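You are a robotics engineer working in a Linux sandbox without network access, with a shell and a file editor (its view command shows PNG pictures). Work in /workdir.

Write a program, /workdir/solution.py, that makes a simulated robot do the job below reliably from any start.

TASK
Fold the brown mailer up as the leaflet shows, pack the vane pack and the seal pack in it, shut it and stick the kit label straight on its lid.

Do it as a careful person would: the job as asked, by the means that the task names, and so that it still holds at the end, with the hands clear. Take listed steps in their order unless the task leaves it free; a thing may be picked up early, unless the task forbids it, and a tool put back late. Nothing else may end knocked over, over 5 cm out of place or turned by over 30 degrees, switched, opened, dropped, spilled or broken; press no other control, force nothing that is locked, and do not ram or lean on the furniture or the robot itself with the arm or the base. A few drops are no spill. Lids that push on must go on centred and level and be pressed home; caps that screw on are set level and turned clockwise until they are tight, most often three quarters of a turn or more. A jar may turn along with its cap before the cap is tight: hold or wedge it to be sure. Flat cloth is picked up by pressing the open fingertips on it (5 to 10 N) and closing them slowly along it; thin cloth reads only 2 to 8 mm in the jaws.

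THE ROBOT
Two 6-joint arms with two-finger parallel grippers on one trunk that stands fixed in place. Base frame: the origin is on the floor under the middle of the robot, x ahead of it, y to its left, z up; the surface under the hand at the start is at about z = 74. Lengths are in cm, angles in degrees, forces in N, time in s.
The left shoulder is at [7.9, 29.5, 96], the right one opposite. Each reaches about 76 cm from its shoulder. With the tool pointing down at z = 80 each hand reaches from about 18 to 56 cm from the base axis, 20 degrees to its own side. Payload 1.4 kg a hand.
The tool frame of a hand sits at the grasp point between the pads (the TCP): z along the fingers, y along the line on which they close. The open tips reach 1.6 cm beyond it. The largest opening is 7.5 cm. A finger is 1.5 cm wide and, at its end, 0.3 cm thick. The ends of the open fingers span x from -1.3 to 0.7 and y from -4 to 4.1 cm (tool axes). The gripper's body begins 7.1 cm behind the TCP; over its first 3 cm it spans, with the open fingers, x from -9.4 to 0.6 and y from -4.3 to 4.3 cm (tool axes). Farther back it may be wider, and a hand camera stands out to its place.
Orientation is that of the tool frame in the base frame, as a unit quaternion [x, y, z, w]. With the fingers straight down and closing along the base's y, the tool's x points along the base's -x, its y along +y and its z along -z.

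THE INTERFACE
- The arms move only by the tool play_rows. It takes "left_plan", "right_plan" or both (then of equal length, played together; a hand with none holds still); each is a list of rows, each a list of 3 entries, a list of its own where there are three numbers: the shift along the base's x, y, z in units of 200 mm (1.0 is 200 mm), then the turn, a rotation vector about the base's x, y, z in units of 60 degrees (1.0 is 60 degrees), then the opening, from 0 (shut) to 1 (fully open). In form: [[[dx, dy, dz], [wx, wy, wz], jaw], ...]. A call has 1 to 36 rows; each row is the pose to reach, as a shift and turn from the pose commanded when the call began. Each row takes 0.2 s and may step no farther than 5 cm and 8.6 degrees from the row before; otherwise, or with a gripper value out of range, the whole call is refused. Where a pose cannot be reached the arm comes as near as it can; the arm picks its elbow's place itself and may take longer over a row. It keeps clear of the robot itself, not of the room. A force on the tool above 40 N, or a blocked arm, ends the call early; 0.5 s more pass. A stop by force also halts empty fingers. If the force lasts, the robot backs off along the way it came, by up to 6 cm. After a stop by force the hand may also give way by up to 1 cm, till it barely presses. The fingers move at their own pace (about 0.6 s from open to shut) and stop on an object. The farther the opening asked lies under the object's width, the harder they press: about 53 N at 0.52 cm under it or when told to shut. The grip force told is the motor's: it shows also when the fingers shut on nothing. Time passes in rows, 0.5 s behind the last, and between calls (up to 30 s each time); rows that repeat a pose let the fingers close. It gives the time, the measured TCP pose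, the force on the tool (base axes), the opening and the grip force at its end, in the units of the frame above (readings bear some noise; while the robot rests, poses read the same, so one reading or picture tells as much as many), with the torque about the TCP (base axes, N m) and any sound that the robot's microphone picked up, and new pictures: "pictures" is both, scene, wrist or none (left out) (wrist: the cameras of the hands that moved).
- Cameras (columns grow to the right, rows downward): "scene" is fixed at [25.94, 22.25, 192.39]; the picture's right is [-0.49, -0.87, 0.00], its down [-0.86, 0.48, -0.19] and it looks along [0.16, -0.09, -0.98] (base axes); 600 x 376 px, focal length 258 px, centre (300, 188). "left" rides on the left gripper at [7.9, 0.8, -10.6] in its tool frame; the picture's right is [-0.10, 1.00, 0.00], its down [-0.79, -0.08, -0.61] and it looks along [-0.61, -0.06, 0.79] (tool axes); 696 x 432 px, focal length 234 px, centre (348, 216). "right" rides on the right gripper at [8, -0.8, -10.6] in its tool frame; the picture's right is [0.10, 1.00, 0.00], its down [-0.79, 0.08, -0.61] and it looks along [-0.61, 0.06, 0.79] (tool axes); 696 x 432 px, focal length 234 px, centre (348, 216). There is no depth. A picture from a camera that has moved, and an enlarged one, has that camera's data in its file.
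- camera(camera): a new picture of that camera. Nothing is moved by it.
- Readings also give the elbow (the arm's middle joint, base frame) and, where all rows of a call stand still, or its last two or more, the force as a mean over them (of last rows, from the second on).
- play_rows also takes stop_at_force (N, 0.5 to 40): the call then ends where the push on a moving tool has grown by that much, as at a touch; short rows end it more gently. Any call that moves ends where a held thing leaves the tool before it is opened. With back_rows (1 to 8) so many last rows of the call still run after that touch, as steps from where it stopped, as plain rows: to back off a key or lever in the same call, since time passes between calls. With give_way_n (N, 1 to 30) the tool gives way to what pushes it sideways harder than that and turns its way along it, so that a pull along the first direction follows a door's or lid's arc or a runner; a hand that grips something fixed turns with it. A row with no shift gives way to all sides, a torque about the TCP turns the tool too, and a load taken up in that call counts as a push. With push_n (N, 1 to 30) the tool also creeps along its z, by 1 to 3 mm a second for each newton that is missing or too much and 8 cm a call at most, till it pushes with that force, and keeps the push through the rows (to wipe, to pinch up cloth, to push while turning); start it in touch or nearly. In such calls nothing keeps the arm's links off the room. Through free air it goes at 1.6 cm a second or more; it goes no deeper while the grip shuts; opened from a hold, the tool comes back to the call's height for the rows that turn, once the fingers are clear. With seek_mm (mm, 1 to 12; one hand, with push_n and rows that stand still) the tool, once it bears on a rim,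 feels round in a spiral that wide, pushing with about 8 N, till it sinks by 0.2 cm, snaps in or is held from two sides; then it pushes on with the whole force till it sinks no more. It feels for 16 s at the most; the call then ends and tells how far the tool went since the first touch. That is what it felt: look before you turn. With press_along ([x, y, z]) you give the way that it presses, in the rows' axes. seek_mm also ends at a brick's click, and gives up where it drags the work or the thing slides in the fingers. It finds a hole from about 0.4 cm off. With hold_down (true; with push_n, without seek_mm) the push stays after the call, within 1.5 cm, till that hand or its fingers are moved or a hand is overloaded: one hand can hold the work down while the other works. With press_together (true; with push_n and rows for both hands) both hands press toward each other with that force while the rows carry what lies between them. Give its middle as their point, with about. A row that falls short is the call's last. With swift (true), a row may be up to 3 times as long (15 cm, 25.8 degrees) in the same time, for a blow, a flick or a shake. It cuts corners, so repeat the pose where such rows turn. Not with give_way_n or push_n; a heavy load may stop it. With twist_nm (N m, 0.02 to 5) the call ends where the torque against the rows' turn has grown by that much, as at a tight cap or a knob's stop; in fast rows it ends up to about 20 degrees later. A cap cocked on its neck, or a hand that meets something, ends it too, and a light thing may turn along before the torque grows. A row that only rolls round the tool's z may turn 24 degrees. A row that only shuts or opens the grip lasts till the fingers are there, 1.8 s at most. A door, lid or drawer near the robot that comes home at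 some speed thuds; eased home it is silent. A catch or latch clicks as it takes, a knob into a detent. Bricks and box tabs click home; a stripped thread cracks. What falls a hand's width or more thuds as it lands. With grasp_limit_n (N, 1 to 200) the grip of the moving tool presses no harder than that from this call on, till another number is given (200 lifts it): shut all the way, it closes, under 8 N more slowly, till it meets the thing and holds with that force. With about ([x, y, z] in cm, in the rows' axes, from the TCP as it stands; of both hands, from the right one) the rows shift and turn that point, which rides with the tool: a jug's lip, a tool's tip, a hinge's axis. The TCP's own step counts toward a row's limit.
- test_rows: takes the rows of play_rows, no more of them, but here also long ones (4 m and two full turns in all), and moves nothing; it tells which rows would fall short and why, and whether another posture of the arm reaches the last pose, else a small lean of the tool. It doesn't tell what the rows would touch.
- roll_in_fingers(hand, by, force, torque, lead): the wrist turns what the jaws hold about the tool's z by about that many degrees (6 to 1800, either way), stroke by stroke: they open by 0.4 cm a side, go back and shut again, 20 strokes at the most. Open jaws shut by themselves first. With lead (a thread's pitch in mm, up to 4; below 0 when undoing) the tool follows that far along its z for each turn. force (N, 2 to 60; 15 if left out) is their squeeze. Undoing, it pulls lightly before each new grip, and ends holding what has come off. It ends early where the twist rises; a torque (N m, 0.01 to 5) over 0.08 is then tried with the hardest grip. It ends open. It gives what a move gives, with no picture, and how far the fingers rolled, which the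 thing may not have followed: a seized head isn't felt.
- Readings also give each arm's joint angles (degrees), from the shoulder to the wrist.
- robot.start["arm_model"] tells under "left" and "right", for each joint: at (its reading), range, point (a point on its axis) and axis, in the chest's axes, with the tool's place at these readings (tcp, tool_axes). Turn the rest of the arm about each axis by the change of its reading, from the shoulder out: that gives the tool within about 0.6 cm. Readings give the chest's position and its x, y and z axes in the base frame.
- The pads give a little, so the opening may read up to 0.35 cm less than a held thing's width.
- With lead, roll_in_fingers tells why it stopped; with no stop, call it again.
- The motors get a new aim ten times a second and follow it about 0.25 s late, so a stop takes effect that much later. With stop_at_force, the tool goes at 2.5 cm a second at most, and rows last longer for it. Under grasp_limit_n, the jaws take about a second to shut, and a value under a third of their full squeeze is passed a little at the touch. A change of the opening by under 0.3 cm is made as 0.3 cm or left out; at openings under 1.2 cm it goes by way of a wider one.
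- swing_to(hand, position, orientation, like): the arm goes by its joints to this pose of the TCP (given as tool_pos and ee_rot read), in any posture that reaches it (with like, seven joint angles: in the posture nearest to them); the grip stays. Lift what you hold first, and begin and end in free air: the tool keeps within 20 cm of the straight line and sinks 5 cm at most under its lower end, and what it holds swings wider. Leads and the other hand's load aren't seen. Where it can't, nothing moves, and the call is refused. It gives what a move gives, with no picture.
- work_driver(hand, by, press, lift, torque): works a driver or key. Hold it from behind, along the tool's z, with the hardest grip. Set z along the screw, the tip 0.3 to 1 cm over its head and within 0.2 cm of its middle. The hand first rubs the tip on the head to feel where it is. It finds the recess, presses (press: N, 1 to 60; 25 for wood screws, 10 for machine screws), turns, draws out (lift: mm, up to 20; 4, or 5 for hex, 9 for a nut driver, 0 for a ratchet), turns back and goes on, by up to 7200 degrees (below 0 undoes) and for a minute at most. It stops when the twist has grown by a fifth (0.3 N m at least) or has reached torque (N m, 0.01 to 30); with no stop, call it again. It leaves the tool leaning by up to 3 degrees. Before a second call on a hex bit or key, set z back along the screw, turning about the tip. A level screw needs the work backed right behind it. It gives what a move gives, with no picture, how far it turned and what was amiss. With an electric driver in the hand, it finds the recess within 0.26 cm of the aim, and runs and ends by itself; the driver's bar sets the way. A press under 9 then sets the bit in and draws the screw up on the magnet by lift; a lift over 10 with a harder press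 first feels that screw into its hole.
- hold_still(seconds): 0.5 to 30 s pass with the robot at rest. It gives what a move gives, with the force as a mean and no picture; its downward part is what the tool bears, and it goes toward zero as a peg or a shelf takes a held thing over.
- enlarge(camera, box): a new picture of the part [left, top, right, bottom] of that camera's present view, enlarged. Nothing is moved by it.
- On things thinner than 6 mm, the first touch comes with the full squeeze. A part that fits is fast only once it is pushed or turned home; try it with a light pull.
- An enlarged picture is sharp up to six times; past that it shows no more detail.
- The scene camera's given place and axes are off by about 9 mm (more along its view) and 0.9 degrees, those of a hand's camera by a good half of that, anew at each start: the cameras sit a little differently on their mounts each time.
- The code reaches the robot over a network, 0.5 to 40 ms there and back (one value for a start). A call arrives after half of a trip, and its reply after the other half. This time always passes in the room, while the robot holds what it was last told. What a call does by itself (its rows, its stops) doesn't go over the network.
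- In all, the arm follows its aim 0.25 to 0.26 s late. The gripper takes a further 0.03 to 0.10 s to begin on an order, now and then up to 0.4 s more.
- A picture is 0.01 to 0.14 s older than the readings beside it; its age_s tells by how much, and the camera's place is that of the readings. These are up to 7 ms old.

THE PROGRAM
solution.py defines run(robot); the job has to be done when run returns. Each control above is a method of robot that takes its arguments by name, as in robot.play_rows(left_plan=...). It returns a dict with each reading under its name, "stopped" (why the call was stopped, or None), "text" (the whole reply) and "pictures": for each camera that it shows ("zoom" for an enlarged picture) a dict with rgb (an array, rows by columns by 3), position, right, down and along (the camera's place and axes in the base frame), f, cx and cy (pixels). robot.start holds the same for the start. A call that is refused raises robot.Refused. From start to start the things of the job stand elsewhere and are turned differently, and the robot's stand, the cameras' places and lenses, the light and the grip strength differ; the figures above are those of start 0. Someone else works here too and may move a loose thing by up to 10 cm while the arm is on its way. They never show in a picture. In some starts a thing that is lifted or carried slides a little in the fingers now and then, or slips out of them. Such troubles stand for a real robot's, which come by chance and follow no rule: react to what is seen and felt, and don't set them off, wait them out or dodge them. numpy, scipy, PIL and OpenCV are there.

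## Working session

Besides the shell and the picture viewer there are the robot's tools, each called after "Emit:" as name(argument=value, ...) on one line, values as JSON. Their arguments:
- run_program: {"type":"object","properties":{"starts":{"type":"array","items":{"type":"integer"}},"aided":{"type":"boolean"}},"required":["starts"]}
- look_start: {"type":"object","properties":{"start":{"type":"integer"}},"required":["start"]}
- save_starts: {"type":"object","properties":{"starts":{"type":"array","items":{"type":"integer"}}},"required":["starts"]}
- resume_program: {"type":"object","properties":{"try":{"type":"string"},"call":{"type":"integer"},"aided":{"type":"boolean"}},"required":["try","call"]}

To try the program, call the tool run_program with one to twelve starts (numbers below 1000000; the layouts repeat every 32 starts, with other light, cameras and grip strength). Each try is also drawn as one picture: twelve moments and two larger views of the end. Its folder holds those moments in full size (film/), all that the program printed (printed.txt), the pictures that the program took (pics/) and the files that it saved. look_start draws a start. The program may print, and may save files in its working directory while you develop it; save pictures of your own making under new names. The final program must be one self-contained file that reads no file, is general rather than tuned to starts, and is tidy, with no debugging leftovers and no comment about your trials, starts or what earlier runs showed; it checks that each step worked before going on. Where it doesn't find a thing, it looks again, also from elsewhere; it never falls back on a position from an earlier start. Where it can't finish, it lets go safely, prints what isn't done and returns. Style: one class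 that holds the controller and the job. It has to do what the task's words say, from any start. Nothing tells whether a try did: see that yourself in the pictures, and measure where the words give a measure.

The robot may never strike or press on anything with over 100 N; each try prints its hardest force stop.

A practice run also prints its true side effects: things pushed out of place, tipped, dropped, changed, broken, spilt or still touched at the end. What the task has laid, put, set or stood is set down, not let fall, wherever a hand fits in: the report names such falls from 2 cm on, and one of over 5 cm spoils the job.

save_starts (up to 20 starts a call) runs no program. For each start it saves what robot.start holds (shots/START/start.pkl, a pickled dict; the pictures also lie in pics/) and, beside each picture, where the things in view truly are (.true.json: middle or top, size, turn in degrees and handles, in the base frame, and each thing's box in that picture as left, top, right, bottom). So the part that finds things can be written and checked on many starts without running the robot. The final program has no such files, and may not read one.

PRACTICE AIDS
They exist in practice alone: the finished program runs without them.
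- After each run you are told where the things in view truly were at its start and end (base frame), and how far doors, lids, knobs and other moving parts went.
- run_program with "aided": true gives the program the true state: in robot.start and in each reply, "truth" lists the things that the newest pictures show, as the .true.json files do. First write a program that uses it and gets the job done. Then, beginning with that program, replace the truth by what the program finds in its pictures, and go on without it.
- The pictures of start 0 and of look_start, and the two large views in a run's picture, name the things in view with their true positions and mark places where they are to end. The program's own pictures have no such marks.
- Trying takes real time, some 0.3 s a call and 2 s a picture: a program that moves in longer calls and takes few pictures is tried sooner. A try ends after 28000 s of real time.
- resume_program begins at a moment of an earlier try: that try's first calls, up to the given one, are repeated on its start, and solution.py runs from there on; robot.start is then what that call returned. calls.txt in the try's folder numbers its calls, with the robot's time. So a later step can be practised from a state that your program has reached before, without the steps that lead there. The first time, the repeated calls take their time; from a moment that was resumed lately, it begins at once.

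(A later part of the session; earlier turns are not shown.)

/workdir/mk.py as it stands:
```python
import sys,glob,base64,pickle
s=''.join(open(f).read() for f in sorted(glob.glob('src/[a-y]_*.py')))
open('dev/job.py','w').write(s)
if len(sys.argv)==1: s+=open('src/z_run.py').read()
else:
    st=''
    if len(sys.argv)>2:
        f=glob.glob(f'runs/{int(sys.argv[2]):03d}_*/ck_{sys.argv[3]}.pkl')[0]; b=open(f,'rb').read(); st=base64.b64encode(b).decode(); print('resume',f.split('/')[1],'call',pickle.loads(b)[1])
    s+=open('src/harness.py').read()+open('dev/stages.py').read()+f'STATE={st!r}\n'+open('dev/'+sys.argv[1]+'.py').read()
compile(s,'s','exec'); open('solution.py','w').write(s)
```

```bash
cd /workdir && wc -l src/*.py dev/stages.py mk.py ed.py && cat src/a_head.py src/b_motion.py
```

```text
  167 src/a_head.py
  298 src/b_motion.py
  299 src/c_vision.py
  111 src/d_things.py
  179 src/e_slide.py
   82 src/f_packs.py
  309 src/g_fold.py
  105 src/h_shut.py
   67 src/harness.py
   88 src/i_label.py
   24 dev/stages.py
   10 mk.py
   23 ed.py
 1762 total
"""Fold a roll-end mailer, pack two packs in it, shut it and label it, with two soft arms.

Lengths are in cm, angles in degrees and forces in N. Box axes: x along the front wall, y from the
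front wall toward the lid, z up, with the origin on the table under the middle of the bottom.
"""
import re
from collections import namedtuple
from contextlib import suppress
from copy import deepcopy
from functools import partial
from itertools import product

import cv2
import numpy as np
from scipy.ndimage import distance_transform_edt, map_coordinates, minimum_filter
from scipy.sparse.csgraph import dijkstra
from scipy.spatial import KDTree
from scipy.spatial.transform import Rotation

TABLE = 74.0
CARD = 0.3
LID_TOP = 6.7
HANDS = ('left', 'right')
SIDE = {'left': 1, 'right': -1}
OTHER = {'left': 'right', 'right': 'left'}
DOWN = np.diag([-1.0, 1.0, -1.0])
UP = np.array([0.0, 0.0, 1.0])

PACKS = {'seal pack': (7.0, 5.2, 1.7), 'vane pack': (5.8, 4.6, 1.8)}
LABEL = (10.0, 7.6, 7.5)
FEEDER = (12.0, 11.8, 7.5)
ROOM_CORNER, ROOM_SIZE = np.array([0, -70, TABLE]), (90, 145, 40)

# The arm: links from the shoulder outward, joint limits, stiffness (N m / rad) and the lag by friction.
SHOULDER, UPPER_ARM, FOREARM = (2.0, 0, 0), (0, 0, 26.4), (-6.0, 0, 24.5)
WRIST, GRIPPER = (0, 0, 7.39), (4.39, 0, 16.63)
JOINT_LOW = np.array([-140, -88, 24, -88, -88, -118])
JOINT_HIGH = np.array([140, 118, 175, 88, 88, 118])
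STIFFNESS = np.array([80.0, 80, 80, 12, 14, 10])
FRICTION = np.array([0.15, 0.33, 0.2, 0.28, 0.19, 0.21])
USUAL_POSTURE = np.array([0.0, 30, 100, 50, 0, 0])
LONGEST_LEAD = 10.5
JAW_SPAN = 7.5
FINGER_END = 1.6

# Balls (x, y, z, radius; tool axes) that enclose a finger and the rest of a hand.
FINGER_BALLS = np.array([(0, 0, 0.8, 0.8), (-1.2, 0, -2, 1.7), (-3, 0, -5, 2.7)])
HAND_BALLS = np.array([(-2.5, 0, -10, 4.3), (-6.5, 0, -10, 4.3), (8, 0, -10.6, 2.5), (3.5, 0, -12, 2),
                       (-4.4, 0, -16.6, 5)])

# A place for a hand: TCP, tool axes, opening (0 to 1) and the force that the fingertip exerts.
Pose = namedtuple('Pose', 'point axes jaw force')

# A panel of the flat blank: the panel it hangs on, a point of its crease, the direction from the
# crease to its free edge, and its outline.
Panel = namedtuple('Panel', 'parent crease outward outline')


def blank_panels():
    """The panels of the mailer, each after the one that it hangs on."""
    def both(half):
        return half + [(-x, y) for x, y in half[::-1]]

    panels = {
        'bottom': Panel(None, None, None, both([(9.8, -6.15), (9.8, 6.15)])),
        'front': Panel('bottom', (0, -6.15), (0, -1),
                       both([(0.4, -11.6), (1.1, -12.65), (9.5, -12.65), (9.5, -6.15)])),
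        'back': Panel('bottom', (0, 6.15), (0, 1), both([(9.5, 6.15), (9.5, 12.65)])),
        'lid': Panel('back', (0, 12.65), (0, 1), both([(8.7, 12.65), (8.7, 24.6)])),
        'flap': Panel('lid', (0, 24.6), (0, 1), both([(8.2, 24.6), (8.2, 28.2), (7.55, 29.75), (6.0, 30.4)])),
    }
    ear = [(9.5, 6.4), (14.85, 6.4), (15.25, 6.85), (15.25, 10.85), (12.7, 12.2), (9.5, 12.4)]
    wing = [(8.7, 12.85), (9.9, 13.25), (11.4, 14.05), (12.8, 15.6), (14.25, 17.85), (14.25, 21.9), (8.7, 23.9)]
    for side, sign in SIDE.items():
        for name, parent, outline in (
                ('front ear', 'front', [(x, -y) for x, y in ear]),
                ('back ear', 'back', ear),
                ('wing', 'lid', wing),
                ('outer', 'bottom', [(9.8, -6.27), (16.32, -6.27), (16.32, 6.27), (9.8, 6.27)]),
                ('top', side + ' outer', [(16.32, -5.87), (17, -5.87), (17, 5.87), (16.32, 5.87)]),
                ('inner', side + ' top', [(17, -5.85), (23.3, -5.55), (23.3, 5.55), (17, 5.85)])):
            outline = [(-sign * x, y) for x, y in outline]
            panels[f'{side} {name}'] = Panel(parent, (outline[0][0], 0), (-sign, 0), outline)
    return panels


PANELS = blank_panels()

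# Points round the lower and the upper face of each panel, equally many for each.
RIMS = np.array([[np.concatenate([np.linspace((*a, z), (*b, z), 6) for a, b in zip(corners, corners[1:] + corners[:1])])
                  for corners in ((panel.outline + panel.outline[-1:] * 4)[:8] for panel in PANELS.values())]
                 for z in (0, CARD)])

# Where a fingertip can take the card along (right half): near a panel's corner the table rubs least.
FLAT_SPOTS = [(x, y, CARD) for x, y in ((7, -3.5), (7, 3.5), (7.8, -10.7), (7.8, 10.7), (7, 14.5),
                                        (12.4, -9), (12.4, 9), (14, -4), (14, 4))]
LID_SPOTS = [(7, -3.5, LID_TOP), (7, 3.5, LID_TOP)]

# How the hand stands while it swings a front or a back ear: at the ear's angles, its roll, its lean outward and to the back.
EAR_POSES = {-1: ((0, 90, 150), (0, 0, 0), (50, 52, 54), (0, -3, 0)),
             1: ((-20, 60, 100, 150), (-10, -10, -10, 0), (54, 52, 45, 30), (-12, -25, -35, -45))}


def lineage(name):
    """A panel and all those between it and the bottom."""
    return [name] + lineage(PANELS[name].parent) if PANELS[name].parent else []


def turn(x=0.0, y=0.0, z=0.0):
    """The rotation matrix of a rotation vector."""
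    return cv2.Rodrigues(np.radians([x, y, z], dtype=float))[0]


def turn_of(matrix):
    """The rotation vector of a rotation matrix."""
    return np.degrees(Rotation.from_matrix(matrix).as_rotvec())


def wrap(angle, period=360):
    return (angle + period / 2) % period - period / 2


def heading(vector):
    return np.degrees(np.arctan2(vector[1], vector[0]))


def polar(angle, length=1.0):
    return length * np.array([np.cos(np.radians(angle)), np.sin(np.radians(angle))])


def tool_axes(roll=0.0, lean=(0, 0)):
    """Fingers down and rolled about the vertical, then the hand's body leant toward (x, y)."""
    return turn(-lean[1], lean[0]) @ turn(z=roll) @ DOWN


class MailerJob:
    """The controller of the two arms, the vision, and the steps of the job."""

    def __init__(self, robot):
        self.robot = robot
        self.readings = robot.start
        chest = np.array(robot.start['chest position'], float)
        self.mount = {hand: chest + (6, 30 * SIDE[hand], 0) for hand in HANDS}
        # What is estimated from pictures: the box's (x, y, yaw), each crease's angle, the scene camera's
        # error, and for each arm its joint offsets, base shift and camera error.
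        self.model = {name: np.zeros(1) for name in PANELS}
        self.model.update(box=np.array([40.0, 0, 0]), scene=np.zeros(6), left=np.zeros(15), right=np.zeros(15))
        self.sent = {hand: self.read_pose(hand) for hand in HANDS}
        self.goal = {hand: Pose(*self.sent[hand], self.opening(hand) / JAW_SPAN, np.zeros(3)) for hand in HANDS}
        self.slack = {hand: np.zeros(6) for hand in HANDS}
        self.sag = {hand: np.zeros(6) for hand in HANDS}
        self.aim = {hand: self.inverse(hand, *self.sent[hand]) for hand in HANDS}
        self.edges = self.edge_samples()
        self.surface = self.surface_samples()
        self.spread = {}
        self.things = {}
        self.backdrop = np.zeros(ROOM_SIZE[:2], bool)
        self.rehearsal = None
        self.clicks = 0
        self.pried = set()
        self.packed = {}
        self.put_back = None
        self.last_look = None
        self.troubles = (RuntimeError, robot.Refused)
        self.table_tint = 1.0
        self.map_room()

    # ------------------------------------------------------------------ kinematics

    def forward(self, hand, joints):
        """The TCP and tool axes of a posture, and a point and the axis of each joint."""
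        swivel = turn(z=joints[0])
        upper, fore, link = (swivel @ turn(y=pitch) for pitch in np.cumsum(joints[1:4]))
        shoulder = self.mount[hand] + swivel @ SHOULDER
        elbow = shoulder + upper @ UPPER_ARM
        wrist = elbow + fore @ FOREARM
        centre = wrist + link @ WRIST
        axes = link @ turn(x=joints[4]) @ turn(z=joints[5])
        pivots = np.array([self.mount[hand], shoulder, elbow, wrist, centre, centre])
        spindles = np.array([UP, swivel[:, 1], swivel[:, 1], swivel[:, 1], link[:, 0], axes[:, 2]])
        return centre + axes @ GRIPPER, axes, pivots, spindles

    def inverse(self, hand, point, axes):
        """The posture that puts the tool at a pose; the arm is stretched if that is too far."""
        centre = point - axes @ GRIPPER - self.mount[hand]
        swivel = heading(centre)
        local = turn(z=-swivel) @ axes
        pitch = heading((local[2, 2], local[0, 2])) % 360
        swing = -np.degrees(np.arcsin(np.clip(local[1, 2], -1, 1)))
        roll = heading((turn(y=pitch) @ turn(x=swing)).T @ local[:, 0])
        wrist = np.array([centre[2], np.hypot(*centre[:2]) - SHOULDER[0]]) - polar(pitch, WRIST[2])
        upper, fore = np.linalg.norm(UPPER_ARM), np.linalg.norm(FOREARM)
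        bend = np.degrees(np.arccos(np.clip((wrist @ wrist - upper ** 2 - fore ** 2) / (2 * upper * fore), -1, 1)))
        shoulder = heading(wrist) - heading(polar(bend, fore) + (upper, 0))
        elbow = bend - heading((FOREARM[2], FOREARM[0]))
        return np.array([swivel, shoulder, elbow, pitch - shoulder - elbow, swing, roll])

    def base_shift(self, hand):
        """The shift of an arm's base that goes with its estimated joint offsets."""
        offsets, shift = self.model[hand][:6], self.model[hand][6:9]
        return shift + self.forward(hand, USUAL_POSTURE)[0] - self.forward(hand, USUAL_POSTURE + offsets)[0]

    def true_pose(self, hand, point, axes):
        """Where the tool truly is when the motors read this pose."""
        point, axes = self.forward(hand, self.inverse(hand, point, axes) + self.model[hand][:6])[:2]
        return point + self.base_shift(hand), axes

    def posture(self, hand, pose):
        """The joint aims that put the tool truly at a pose while the fingertip exerts its force."""
        joints = self.inverse(hand, pose.point - self.base_shift(hand), pose.axes)
        point, axes, pivots, spindles = self.forward(hand, joints)
        levers = np.cross(spindles, point + FINGER_END * axes[:, 2] - pivots)
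        give = levers @ pose.force / 100 / STIFFNESS
        return joints - self.model[hand][:6] + np.degrees(give) / max(np.linalg.norm(give @ levers) / LONGEST_LEAD, 1)

    def margin(self, hand, pose):
        """How many degrees the nearest joint stays off its limit at a pose; below 0 is out of reach."""
        joints = self.posture(hand, pose)
        return min((joints - JOINT_LOW).min(), (JOINT_HIGH - joints).min())

    def balls(self, hand, pose):
        """The centres and radii of balls that enclose a hand, its wrist motor and its forearm at a pose."""
        spread = np.array([0, pose.jaw * JAW_SPAN / 2, 0, 0])
        balls = np.vstack([FINGER_BALLS + spread, FINGER_BALLS - spread, HAND_BALLS])
        pivots, spindles = self.forward(hand, self.inverse(hand, pose.point, pose.axes))[2:]
        motor, forearm = pivots[4] - 6.3 * spindles[4], np.linspace(pivots[3], pivots[2], 4)[:3]
        return np.vstack([pose.point + balls[:, :3] @ pose.axes.T, motor, forearm]), np.r_[balls[:, 3], 3.8, [4.5] * 3]

    @staticmethod
    def gap(first, second):
        """The room between two sets of balls."""
        return (np.linalg.norm(first[0][:, None] - second[0], axis=2) - first[1][:, None] - second[1]).min()

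    def ease(self, hand, pose, card=None):
        """How well a pose can be taken, in cm: the least of its joint margin / 3 and its room to other things.

        `card` is a tree of points of the mailer that the hand has to keep clear of, too.
        """
        centres, radii = self.balls(hand, pose)
        room = self.room_at(centres)
        if card is not None:
            room = np.minimum(room, card.query(centres)[0])
        return min(self.margin(hand, pose) / 3, (room - radii).min())

    # ------------------------------------------------------------------ readings and poses

    def read_pose(self, hand):
        return (np.array(self.readings[hand + '_tool_pos'], float),
                Rotation.from_quat(self.readings[hand + '_ee_rot']).as_matrix())

    def opening(self, hand):
        return self.readings[hand + '_grip_width']

    def fingertip(self, hand):
        """The true place of the point midway between the ends of the fingers."""
        point, axes = self.true_pose(hand, *self.read_pose(hand))
        return point + FINGER_END * axes[:, 2]

    def box_frame(self):
        x, y, yaw = self.model['box']
        return np.array([x, y, TABLE]), turn(z=yaw)

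    def in_box(self, point):
        origin, axes = self.box_frame()
        return (point - origin) @ axes

    @staticmethod
    def pose(tip, axes, jaw=0.0, force=(0, 0, 0), on=(0, 0)):
        """The pose that brings the point `on` (tool x, y) at the fingers' end to `tip`."""
        return Pose(np.asarray(tip, float) - axes @ (*on, FINGER_END), axes, jaw, np.asarray(force, float))

    @staticmethod
    def tip_of(pose):
        return pose.point + FINGER_END * pose.axes[:, 2]

    def box_pose(self, tip, roll=0.0, lean=(0, 0), jaw=0.0, force=(0, 0, 0), on=(0, 0)):
        """A pose given in the box's axes."""
        origin, axes = self.box_frame()
        return self.pose(origin + axes @ tip, axes @ tool_axes(roll, lean), jaw, axes @ force, on)

    def carried(self, pose, box):
        """The pose that lies as this one does to the box, once the box is at (x, y, yaw)."""
        origin, axes = self.box_frame()
        spin = turn(z=box[2]) @ axes.T
        return Pose((*box[:2], TABLE) + spin @ (pose.point - origin), spin @ pose.axes, pose.jaw, spin @ pose.force)

    @staticmethod
    def shifted(pose, shift):
        """The pose moved by a shift, and exerting no force."""
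        return pose._replace(point=pose.point + shift, force=np.zeros(3))

    # ------------------------------------------------------------------ motion

    def move(self, step=3.0, dwell=0, **paths):
        """Lead one or both hands along straight lines through lists of poses, `step` cm a row at most."""
        paths = {hand: [path] if isinstance(path, Pose) else path for hand, path in paths.items()}
        if self.rehearsal is not None:
            self.rehearsal += [(hand, pose) for hand, path in paths.items() for pose in path]
            self.goal.update({hand: path[-1] for hand, path in paths.items()})
            return
        rows = {hand: [self.goal[hand]] for hand in paths}
        for index in range(max(map(len, paths.values()))):
            legs = {hand: (rows[hand][-1], path[min(index, len(path) - 1)]) for hand, path in paths.items()}
            swings = {hand: turn_of(end.axes @ start.axes.T) for hand, (start, end) in legs.items()}
            count = max(max(np.linalg.norm(end.point - start.point) / step,
                            np.linalg.norm(swings[hand]) / min(7.0, 3 + 3 * step),
                            np.linalg.norm(end.force - start.force) / (3 + 4 * step),
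                            1) for hand, (start, end) in legs.items())
            for share in np.linspace(0, 1, int(np.ceil(count - 1e-6)) + 1)[1:]:
                for hand, (start, end) in legs.items():
                    rows[hand].append(Pose(start.point + share * (end.point - start.point),
                                           turn(*share * swings[hand]) @ start.axes,
                                           start.jaw + share * (end.jaw - start.jaw),
                                           start.force + share * (end.force - start.force)))
        self.play({hand: poses[1:] + poses[-1:] * dwell for hand, poses in rows.items()})

    def play(self, rows, **options):
        """Send true poses to the motors, in as many calls as they need."""
        if min(self.margin(hand, poses[-1]) for hand, poses in rows.items()) < -4:
            raise RuntimeError('a pose is out of reach')
        aims = {hand: [self.motor_aim(hand, pose) for pose in poses] for hand, poses in rows.items()}
        while any(aims.values()):
            aims = self.spaced(aims)
            plans = {hand: [[((point - self.sent[hand][0]) / 20).tolist(),
                             (turn_of(axes @ self.sent[hand][1].T) / 60).tolist(), float(np.clip(jaw, 0, 1))]
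                            for point, axes, jaw in aims[hand][:36]] for hand in aims}
            count = min(next((index for index, row in enumerate(plan) if np.linalg.norm(row[1]) > 2.7), len(plan))
                        for plan in plans.values())
            self.take(self.robot.play_rows(**{hand + '_plan': plan[:count] for hand, plan in plans.items()}, **options))
            stop = self.readings['stopped']
            if stop and 'left the tool' in stop:
                count = max(int(re.search(r'row (\d+)', stop).group(1)) - 1, 0)
                self.sent = {hand: self.read_pose(hand) for hand in HANDS}
            elif stop or 'out of reach' in self.readings['text']:
                self.stand_where_stopped()
                raise RuntimeError(f'a move was cut short ({stop or "out of reach"})')
            else:
                self.sent.update({hand: aims[hand][count - 1][:2] for hand in aims})
            aims = {hand: aims[hand][count:] for hand in aims}
        self.goal.update({hand: poses[-1] for hand, poses in rows.items()})

    def motor_aim(self, hand, pose):
        """What to command next for a pose: each joint is led by its friction, in the way that it moves."""
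        joints = self.posture(hand, pose) + self.sag[hand]
        self.slack[hand] = np.clip(self.slack[hand] + 2 * (joints - self.aim[hand]), -FRICTION, FRICTION)
        self.aim[hand] = joints
        return *self.forward(hand, np.clip(joints + self.slack[hand], JOINT_LOW, JOINT_HIGH))[:2], pose.jaw

    def trim(self, *hands):
        """In free air, make up for what the joints' readings still lack."""
        if self.rehearsal is not None:
            return
        self.wait(0.5)
        for hand in hands:
            lack = self.posture(hand, self.goal[hand]) - self.inverse(hand, *self.read_pose(hand))
            self.sag[hand] = np.clip(self.sag[hand] + lack, -1, 1)
        self.move(dwell=1, **{hand: self.goal[hand] for hand in hands})

    def spaced(self, aims):
        """The same aims, with rows put in wherever one would step too far."""
        rows = {hand: [(*self.sent[hand], self.goal[hand].jaw)] for hand in aims}
        for ends in zip(*aims.values()):
            legs = [(rows[hand][-1], end, turn_of(end[1] @ rows[hand][-1][1].T)) for hand, end in zip(aims, ends)]
            count = 1 + int(max(max(np.linalg.norm(end[0] - start[0]) / 4.8, np.linalg.norm(swing) / 8.3)
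                                for start, end, swing in legs))
            for share in np.arange(1, count + 1) / count:
                for hand, (start, end, swing) in zip(aims, legs):
                    rows[hand].append((start[0] + share * (end[0] - start[0]),
                                       turn(*share * swing) @ start[1], end[2]))
        return {hand: poses[1:] for hand, poses in rows.items()}

    def wait(self, seconds):
        if self.rehearsal is None:
            self.take(self.robot.hold_still(seconds=seconds))

    def take(self, reply):
        """Keep the readings of a reply, and count the clicks that it tells of."""
        self.readings = reply
        self.clicks += sum(line.count('click') for line in reply['text'].splitlines() if line.startswith('heard'))

    def stand_where_stopped(self):
        """After a stop the robot takes the measured poses as the commanded ones; so does the program."""
        for hand in HANDS:
            self.sent[hand] = self.read_pose(hand)
            self.goal[hand] = Pose(*self.true_pose(hand, *self.sent[hand]), self.goal[hand].jaw, np.zeros(3))

    def route(self, hand, start, end, other, load=0.0):
        """The cost and the poses of the best way through free air; `other` is the other hand's balls.

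        The way runs by the joints between places over or behind its two ends. `load` is the radius of a held thing.
        """
        def retreats(pose):
            shifts = [UP * height for height in (4, 10, 18, 27)] + [-pose.axes[:, 2] * way for way in (6, 14)]
            return [self.shifted(pose, shift) for shift in shifts]

        card = KDTree(self.card_points())
        stops = [start, end, self.home(hand)] + retreats(start) + retreats(end)
        postures = [np.clip(self.inverse(hand, *stop[:2]), JOINT_LOW + 3, JOINT_HIGH - 3) for stop in stops]

        def leg(first, last):
            count = 1 + int(max(np.linalg.norm(stops[last].point - stops[first].point) / 3.5,
                                np.abs(postures[last] - postures[first]).max() / 12))
            jaw = max(start.jaw, end.jaw) if first and last != 1 else stops[int(first > 0)].jaw
            return [Pose(*self.forward(hand, joints)[:2], jaw, np.zeros(3))
                    for joints in np.linspace(postures[first], postures[last], count + 1)[1:]]

        def toll(pose):
            centres, radii = self.balls(hand, pose)
            centres, radii = np.vstack([centres, pose.point]), np.r_[radii, load]
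            room = np.minimum.reduce([self.room_at(centres), card.query(centres)[0], centres[:, 2] - TABLE + 1.5])
            return 1 + max(3 - min((room - radii).min(), self.gap((centres, radii), other) - 3), 0) ** 3

        costs = np.array([[np.linalg.norm(last.point - first.point) / 4 + 1 for last in stops] for first in stops])
        legs = {}
        while True:
            lengths, before = dijkstra(costs, indices=0, return_predecessors=True)
            way = [1]
            while way[0]:
                way.insert(0, before[way[0]])
            pairs = list(zip(way, way[1:]))
            if all(pair in legs for pair in pairs):
                return lengths[1], [pose for pair in pairs for pose in legs[pair]][:-1] + [end]
            for pair in set(pairs) - set(legs):
                legs[pair] = leg(*pair)
                costs[pair] = 1 + sum(map(toll, legs[pair]))

    def travel(self, load=0.0, **ends):
        """Bring one or both hands to poses in free air, clear of each other and of all things."""
        if self.rehearsal is not None:
            self.move(**ends)
            return
        options = []
        for order in dict.fromkeys((tuple(ends), tuple(ends)[::-1])):
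            places, paths, total = dict(self.goal), {}, 0
            for hand in order:
                other = OTHER[hand]
                cost, paths[hand] = self.route(hand, places[hand], ends[hand], self.balls(other, places[other]), load)
                places[hand], total = ends[hand], total + cost
            options.append((total, paths))
        paths = min(options, key=lambda option: option[0])[1]
        self.sag.update({hand: np.zeros(6) for hand in ends})
        gaps = [self.gap(*(self.balls(hand, ([self.goal[hand]] + paths.get(hand, []))[:count + 1][-1]) for hand in HANDS))
                for count in range(1 + max(map(len, paths.values())))]
        if min(gaps) >= min(gaps[0], gaps[-1], 6):
            self.move(step=4.5, **paths)
        else:
            for hand, path in paths.items():
                self.move(step=4.5, **{hand: path})

    def home(self, hand):
        """The pose in which a hand is out of the scene camera's view of the work, and sees it from the side."""
        return self.pose((29, 42 * SIDE[hand], TABLE + 23), tool_axes(0, (0, 32 * SIDE[hand])), self.goal[hand].jaw)

    def park(self, *hands):
        self.travel(**{hand: self.home(hand) for hand in hands or HANDS})

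    def withdraw(self, hand, distance):
        """Draw a hand back along its fingers."""
        pose = self.goal[hand]
        self.move(step=2, **{hand: [self.shifted(pose, 0), self.shifted(pose, -distance * pose.axes[:, 2])]})

    def check(self, condition, trouble):
        """Break off the present step unless a condition holds."""
        if not condition and self.rehearsal is None:
            raise RuntimeError(trouble)
```

```bash
cd /workdir && cat src/c_vision.py
```

```text
    # ------------------------------------------------------------------ cameras

    def picture(self, camera, around=None, width=60.0):
        """A new picture; with `around`, an enlarged one that spans `width` cm about that point."""
        if camera in HANDS:
            self.wait(0.5)
        picture = self.prepared(camera, self.robot.camera(camera=camera)['pictures'][camera])
        if around is None:
            return picture
        size = np.array(picture['rgb'].shape[1::-1])
        (middle,), (depth,) = self.project(picture, [around])
        half = size / 2 * np.clip(picture['f'] * width / depth / size[1], 1 / 6, 1)
        middle = np.clip(middle, half, size - half)
        reply = self.robot.enlarge(camera=camera, box=[int(round(v)) for v in (*middle - half, *middle + half)])
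        return self.prepared(camera, reply['pictures']['zoom'])

    def prepared(self, camera, picture):
        """The picture with what the fits need: its source, the hand's reading, and how brown it is."""
        colour = cv2.GaussianBlur(picture['rgb'].astype(np.float32), (0, 0), 0.8)
        return dict(picture, camera=camera, colour=colour, light=colour.mean(2),
                    brown=colour[..., 0] - self.table_tint * colour[..., 2],
                    hand=self.read_pose(camera) if camera in HANDS else None)

    def camera_pose(self, picture):
        """The corrected place and axes (right, down, along) of the camera that took a picture."""
        place = np.array(picture['position'], float)
        axes = np.column_stack([picture['right'], picture['down'], picture['along']])
        error = self.model[picture['camera']][-6:]
        if picture['hand']:
            read_point, read_axes = picture['hand']
            point, true_axes = self.true_pose(picture['camera'], read_point, read_axes)
            place, axes = point + true_axes @ read_axes.T @ (place - read_point), true_axes @ read_axes.T @ axes
        return place + axes @ error[:3], axes @ turn(*error[3:])

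    def project(self, picture, points, camera=None):
        """The pixels and depths of points."""
        place, axes = camera or self.camera_pose(picture)
        local = (np.asarray(points, float) - place) @ axes
        depth = local[..., 2]
        return local[..., :2] / np.maximum(depth, 0.5)[..., None] * picture['f'] + (picture['cx'], picture['cy']), depth

    @staticmethod
    def sample(image, pixels):
        return map_coordinates(image, [pixels[..., 1] - 0.5, pixels[..., 0] - 0.5], order=1, mode='nearest')

    def top_view(self, picture, corner, size, scale, height=0.0):
        """The picture laid on a plane: rows run along x and columns along y, `scale` to the cm.

        `height` is that of a level plane over the table, or a function of x and y.
        """
        x, y = np.meshgrid(*(corner[i] + np.arange(int(size[i] * scale)) / scale for i in (0, 1)), indexing='ij')
        z = height(x, y) if callable(height) else np.full_like(x, height)
        pixels, depth = self.project(picture, np.stack([x, y, TABLE + z], -1))
        pixels = np.where(depth[..., None] > 1, pixels - 0.5, -9).astype(np.float32)
        return cv2.remap(picture['colour'], pixels[..., 0], pixels[..., 1], cv2.INTER_LINEAR)

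    # ------------------------------------------------------------------ the model of the mailer

    @staticmethod
    def edge_samples():
        """Points along the edges of all panels, with the edges' directions and the panels' numbers."""
        points, directions, owners = [], [], []
        for number, panel in enumerate(PANELS.values()):
            corners = np.array([(x, y, 0.0) for x, y in panel.outline])
            for start, end in zip(corners, np.roll(corners, -1, 0)):
                length = np.linalg.norm(end - start)
                for along in np.arange(0.4, length - 0.3, 0.6):
                    points.append(start + (end - start) * along / length)
                    directions.append((end - start) / length)
                    owners.append(number)
        return np.array(points), np.array(directions), np.array(owners)

    @staticmethod
    def surface_samples():
        """Points all over the panels, with the panels' numbers."""
        grid = np.stack(np.meshgrid(np.arange(-23.2, 23.3, 1.16), np.arange(-12.4, 30.4, 1.18)), -1).reshape(-1, 2)
        samples = [(x, y, CARD / 2, number) for number, panel in enumerate(PANELS.values()) for x, y in grid
                   if cv2.pointPolygonTest(np.float32(panel.outline), (x, y), False) >= 0]
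        return np.array(samples)[:, :3], np.array(samples)[:, 3].astype(int)

    def panel_frames(self):
        """For each panel the rotation and the shift that take it from the flat blank to its place."""
        frames = {}
        for name, panel in PANELS.items():
            if panel.parent is None:
                frames[name] = self.box_frame()[::-1]
                continue
            axes, shift = frames[panel.parent]
            fold = turn(*self.model[name][0] * np.array([panel.outward[1], -panel.outward[0], 0]))
            crease = np.array([*panel.crease, CARD / 2])
            frames[name] = axes @ fold, shift + axes @ (crease - fold @ crease)
        return np.array([frame[0] for frame in frames.values()]), np.array([frame[1] for frame in frames.values()])

    @staticmethod
    def placed(frames, points, owners):
        return np.einsum('nij,nj->ni', frames[0][owners], points) + frames[1][owners]

    def faces(self):
        """Points round both faces of each panel, in the base frame."""
        axes, shifts = self.panel_frames()
        return (RIMS @ axes.transpose(0, 2, 1) + shifts[:, None]).reshape(-1, *RIMS.shape[2:])

    def silhouette(self, picture, camera=None):
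        """The part of a picture that the model covers."""
        mask = np.zeros(picture['light'].shape, np.uint8)
        pixels, depths = self.project(picture, self.faces(), camera)
        for rim, ahead in zip(np.round((pixels - 0.5) * 8).astype(np.int32), depths > 1):
            if ahead.any():
                cv2.fillPoly(mask, [rim[ahead]], 1, shift=3)
        return mask

    def outline_matches(self, picture, reach):
        """Points of the model's silhouette, each with the nearest edge from brown to not brown within `reach` cm."""
        points, directions, owners = self.edges
        frames, camera, mask = self.panel_frames(), self.camera_pose(picture), self.silhouette(picture)
        under, over, ahead = (self.project(picture, self.placed(frames, points + shift, owners), camera)
                              for shift in (0, CARD * UP, 0.05 * directions))
        normal = (ahead[0] - under[0])[:, ::-1] * (1, -1)
        normal /= np.linalg.norm(normal, axis=1, keepdims=True) + 1e-9
        middle, thick = (under[0] + over[0]) / 2, ((over[0] - under[0]) * normal).sum(1)
        probe = normal * (2.5 + np.abs(thick) / 2)[:, None]
        outward = self.sample(mask, middle - probe).astype(int) - self.sample(mask, middle + probe)
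        size = np.array(mask.shape[::-1])
        keep = (outward != 0) & (under[1] > 2) & (middle > 4).all(1) & (middle < size - 4).all(1)
        upper = (thick * outward > 0)[keep, None]
        normal, depth = (normal * outward[:, None])[keep], under[1][keep]
        pixels = np.where(upper, over[0][keep], under[0][keep])
        scale = picture['f'] / depth
        steps = np.linspace(-1, 1, 41) * np.clip(reach * scale, 2.5, 60)[:, None]
        line = pixels[:, None] + steps[..., None] * normal[:, None]
        gap = normal[:, None] * np.maximum(1.5, steps[:, -1:] / 12)[..., None]
        inside, outside = self.sample(picture['brown'], line - gap), self.sample(picture['brown'], line + gap)
        light = self.sample(picture['light'], line + 2 * gap)
        drop = (inside - outside) * (outside < 0.6 * inside) * (light > 0.3 * np.median(picture['light']))
        best = (drop * (1 - 0.4 * np.linspace(-1, 1, 41) ** 2)).argmax(1)
        peak = drop[np.arange(len(best)), best]
        weight = np.maximum(drop - 0.6 * peak[:, None], 0) * (np.abs(np.arange(41) - best[:, None]) < 12) + 1e-9
        offset = (weight * steps).sum(1) / weight.sum(1)
        found = peak > 9
        return dict(points=(points[keep] + upper * CARD * UP)[found], owners=owners[keep][found],
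                    seen=(pixels + offset[:, None] * normal)[found], normal=normal[found], scale=scale[found])

    def fit(self, pictures, free, reaches):
        """Adjust the parts of the model named in `free`, each with its spread, to the outlines in the pictures."""
        spread = np.concatenate([np.broadcast_to(value, self.model[name].shape) for name, value in free.items()])
        prior = np.concatenate([self.model[name] for name in free])
        cuts = np.cumsum([len(self.model[name]) for name in free])[:-1]

        def misses(change):
            self.model.update(zip(free, np.split(prior + change * spread, cuts)))
            frames = self.panel_frames()
            return np.concatenate([
                ((self.project(picture, self.placed(frames, match['points'], match['owners']))[0] - match['seen'])
                 * match['normal']).sum(1) / match['scale'] for picture, match in zip(pictures, matches)])

        change = np.zeros(len(prior))
        for reach in reaches:
            matches = [self.outline_matches(picture, reach) for picture in pictures]
            miss = misses(change)
            slopes = np.column_stack([misses(change + nudge) - miss for nudge in 1e-3 * np.eye(len(prior))]) / 1e-3
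            step = np.zeros(len(prior))
            for tolerance in reach * np.array([0.6, 0.4, 0.3, 0.2, 0.2, 0.2]):
                weight = (1 + ((miss + slopes @ step) / tolerance) ** 2) ** -1.5 / (0.25 + 0.3 * reach) ** 2
                step = -np.linalg.solve(slopes.T @ (slopes * weight[:, None]) + np.eye(len(prior)),
                                        slopes.T @ (weight * miss) + change)
            change += step
            misses(change)

    def search_box(self, picture, yaws):
        """Put the model, folded as it is, where it covers the brown of a scene picture best; return the share."""
        corner, size = np.array([-10, -70]), (110, 140)
        votes = self.votes(self.top_view(picture, corner, size, 1))
        camera, (x, y, _) = self.camera_pose(picture)[0], self.model['box']
        results = []
        for yaw in yaws:
            self.model['box'] = np.array([x, y, yaw])
            mask = np.zeros((73, 73), np.uint8)
            for corners in self.faces():
                shadow = camera + (corners - camera) * (camera[2] - TABLE) / (camera[2] - corners[:, 2:])
                cv2.fillPoly(mask, [np.round((shadow[:, 1::-1] - (y, x) + 36) * 8).astype(np.int32)], 1, shift=3)
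            template = 2.0 * mask - cv2.dilate(mask, np.ones((5, 5), np.uint8))
            scores = cv2.matchTemplate(np.pad(votes, 36), template.astype(np.float32), cv2.TM_CCORR)
            best = np.unravel_index(scores.argmax(), scores.shape)
            results.append((scores.max() / np.abs(template).sum(), *(corner + best), yaw))
        share, *box = max(results)
        self.model['box'] = np.array(box, float)
        return share

    def find_blank(self):
        """Find the flat blank, and return a scene picture of it."""
        picture = self.picture('scene')
        view = self.top_view(picture, (24, -50), (44, 110), 1).reshape(-1, 3)
        view = view[view.mean(1) > np.median(view.mean(1))]
        self.table_tint = float(np.median(view[:, 0] / view[:, 2]))
        self.check(any(self.search_box(self.picture(camera), range(-180, 180, 4)) > 0.45 for camera in ('scene', *HANDS)),
                   'the blank is not to be seen')
        picture = self.picture('scene', self.box_frame()[0] + self.box_frame()[1] @ (0, 7, 0), 62)
        self.fit([picture], {'box': (3, 3, 5)}, (2.5, 1.2, 0.6))
        return picture

    def calibrate(self):
        """Estimate the errors of both arms and all cameras from pictures of the blank."""
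        arm = np.r_[1, 1.5, 2, 4, 2, 2, [0.7] * 3, [0.4] * 3, [0.4] * 3]
        free = {'box': 3, 'scene': np.r_[0.6, 0.6, 1.0, [0.6] * 3], 'left': arm, 'right': arm}
        self.model.update(box=np.array([40.0, 0, 0]), scene=np.zeros(6), left=np.zeros(15), right=np.zeros(15))
        pictures = [self.find_blank()]
        middle = self.box_frame()[0] + self.box_frame()[1] @ (0, 5, 0)
        x, y = np.clip(middle[:2], (34, -6), (40, 6))
        for ahead, aside, height, roll, lean in ((-6, 17, 24, -25, (0, 0)), (-3, 13, 14, -85, (0, 0)),
                                                 (0, 12, 13, 0, (0, 40)), (4, 13, 13, -20, (-30, 10)),
                                                 (-2, 13, 14, 45, (0, 0)), (0, 22, 13, -60, (10, -15))):
            self.travel(**{hand: self.pose((x + ahead, y + side * aside, TABLE + height),
                                           tool_axes(side * roll, (lean[0], side * lean[1])), 1.0)
                           for hand, side in SIDE.items()})
            pictures += [self.picture(hand) for hand in HANDS]
            if len(pictures) == 3:
                self.fit(pictures, free, (5, 4, 3, 2, 1, 0.5))
        self.fit(pictures, free, (2, 1.2, 0.8, 0.5, 0.3))
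        self.park()
        self.fit(pictures[:1], {'box': (2, 2, 5)}, (1.0, 0.5))
        before = self.model['box']
        self.locate(self.picture('scene', middle, 62))
        self.check(np.linalg.norm((self.model['box'] - before) * (1, 1, 0.3)) < 0.6, 'the blank has been moved')
    def votes(self, colour):
        """1 where an image is brown, -1 where it is clearly not, and 0 where it is too dark to tell."""
        light = colour.mean(2)
        brown = colour[..., 0] - self.table_tint * colour[..., 2] > 0.16 * light + 3
        return np.where(brown, 1, -1.0 * (light > 0.5 * np.median(light))).astype(np.float32)

    def pixels_per_cm(self, picture):
        return picture['f'] / np.linalg.norm(self.camera_pose(picture)[0] - self.box_frame()[0] - 5 * UP)

    def judge(self, pictures):
        """A function that tells how many cm2 more of brown than of other things the model covers in the pictures."""
        views = []
        for picture in pictures:
            votes, scale = self.votes(picture['colour']), self.pixels_per_cm(picture)
            doubt = np.ones((2 * round((0.7 if picture['hand'] else 0.3) * scale) + 1,) * 2, np.uint8)
            sure = cv2.erode(votes, doubt) == cv2.dilate(votes, doubt)
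            views.append((picture, self.camera_pose(picture), votes * sure / np.float32(scale ** 2)))
        return lambda: sum(cv2.mean(votes, mask)[0] * cv2.countNonZero(mask) for votes, mask in
                           ((votes, self.silhouette(picture, camera)) for picture, camera, votes in views))

    def search_panels(self, agreement):
        """Turn the one loose panel that explains the pictures clearly better at another angle; return whether one does."""
        options = [(agreement() + 3, '', 0)]
        for name in list(PANELS)[1:]:
            old = self.model[name][0]
            for angle in range(-40, 131, 10) if self.spread.get(name, 9) > 1 else ():
                self.model[name][0] = angle
                if self.faces()[..., 2].min() > TABLE - 0.7:
                    options.append((agreement() - 0.06 * abs(angle - old), name, angle))
            self.model[name][0] = old
        _, name, angle = max(options)
        if name:
            print('scan', name, self.model[name][0].round(), angle, round(max(options)[0] - options[0][0], 1))  # debug
            self.creased(name, angle)
        return bool(name)

    def locate(self, picture):
        """Fit the box's place to a scene picture, also if it is far from where it should be."""
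        agreement, options = self.judge([picture]), []
        for bonus in (8, 0):
            if not bonus:
                self.search_box(picture, self.model['box'][2] + np.arange(-48, 49, 4))
            self.fit([picture], {'box': (2, 2, 5)}, (2.5, 1.2, 0.6))
            options.append((agreement() + bonus, *self.model['box']))
        self.model['box'] = np.array(max(options)[1:])

    def refit(self, pictures):
        """Fit the box's place and the angles of its loose panels; the hands' cameras may be a little off for it."""
        arms = {hand: self.model[hand] for hand in HANDS}
        self.fit(pictures, dict(self.spread, box=(2, 2, 5), **dict.fromkeys(HANDS, np.r_[np.zeros(12), 0.7, 0.7, 0.7])),
                 (1.5, 1.0, 0.5, 0.3))
        self.model.update(arms)

    def look(self):
        """Park the hands, and find from above and from both sides where the mailer is and how it is folded."""
        self.park()
        middle = self.box_frame()[0]
        pictures = [self.picture('scene', middle, 66)] + [self.picture(hand) for hand in HANDS]
        for _ in range(5):
            self.locate(pictures[0])
            if not self.search_panels(self.judge(pictures)):
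                break
        self.refit(pictures)
        self.last_look = middle, (self.votes(pictures[0]['colour']) > 0) | self.silhouette(pictures[0])
        self.pictures = pictures  # debug

    def approach(self, **ends):
        """Travel to poses at the mailer, and make sure that it has not been moved since the last look."""
        self.travel(**ends)
        if self.rehearsal is None and self.last_look:
            (middle, brown), self.last_look = self.last_look, None
            picture = self.picture('scene', middle, 66)
            scale = self.pixels_per_cm(picture)
            stray = (self.votes(picture['colour']) > 0) & (distance_transform_edt(brown == 0) > 0.6 * scale)
            stray = cv2.morphologyEx(stray.astype(np.uint8), cv2.MORPH_OPEN, np.ones((3, 3), np.uint8))
            self.check(stray.sum() < 8 * scale ** 2, 'the mailer has been moved')
```

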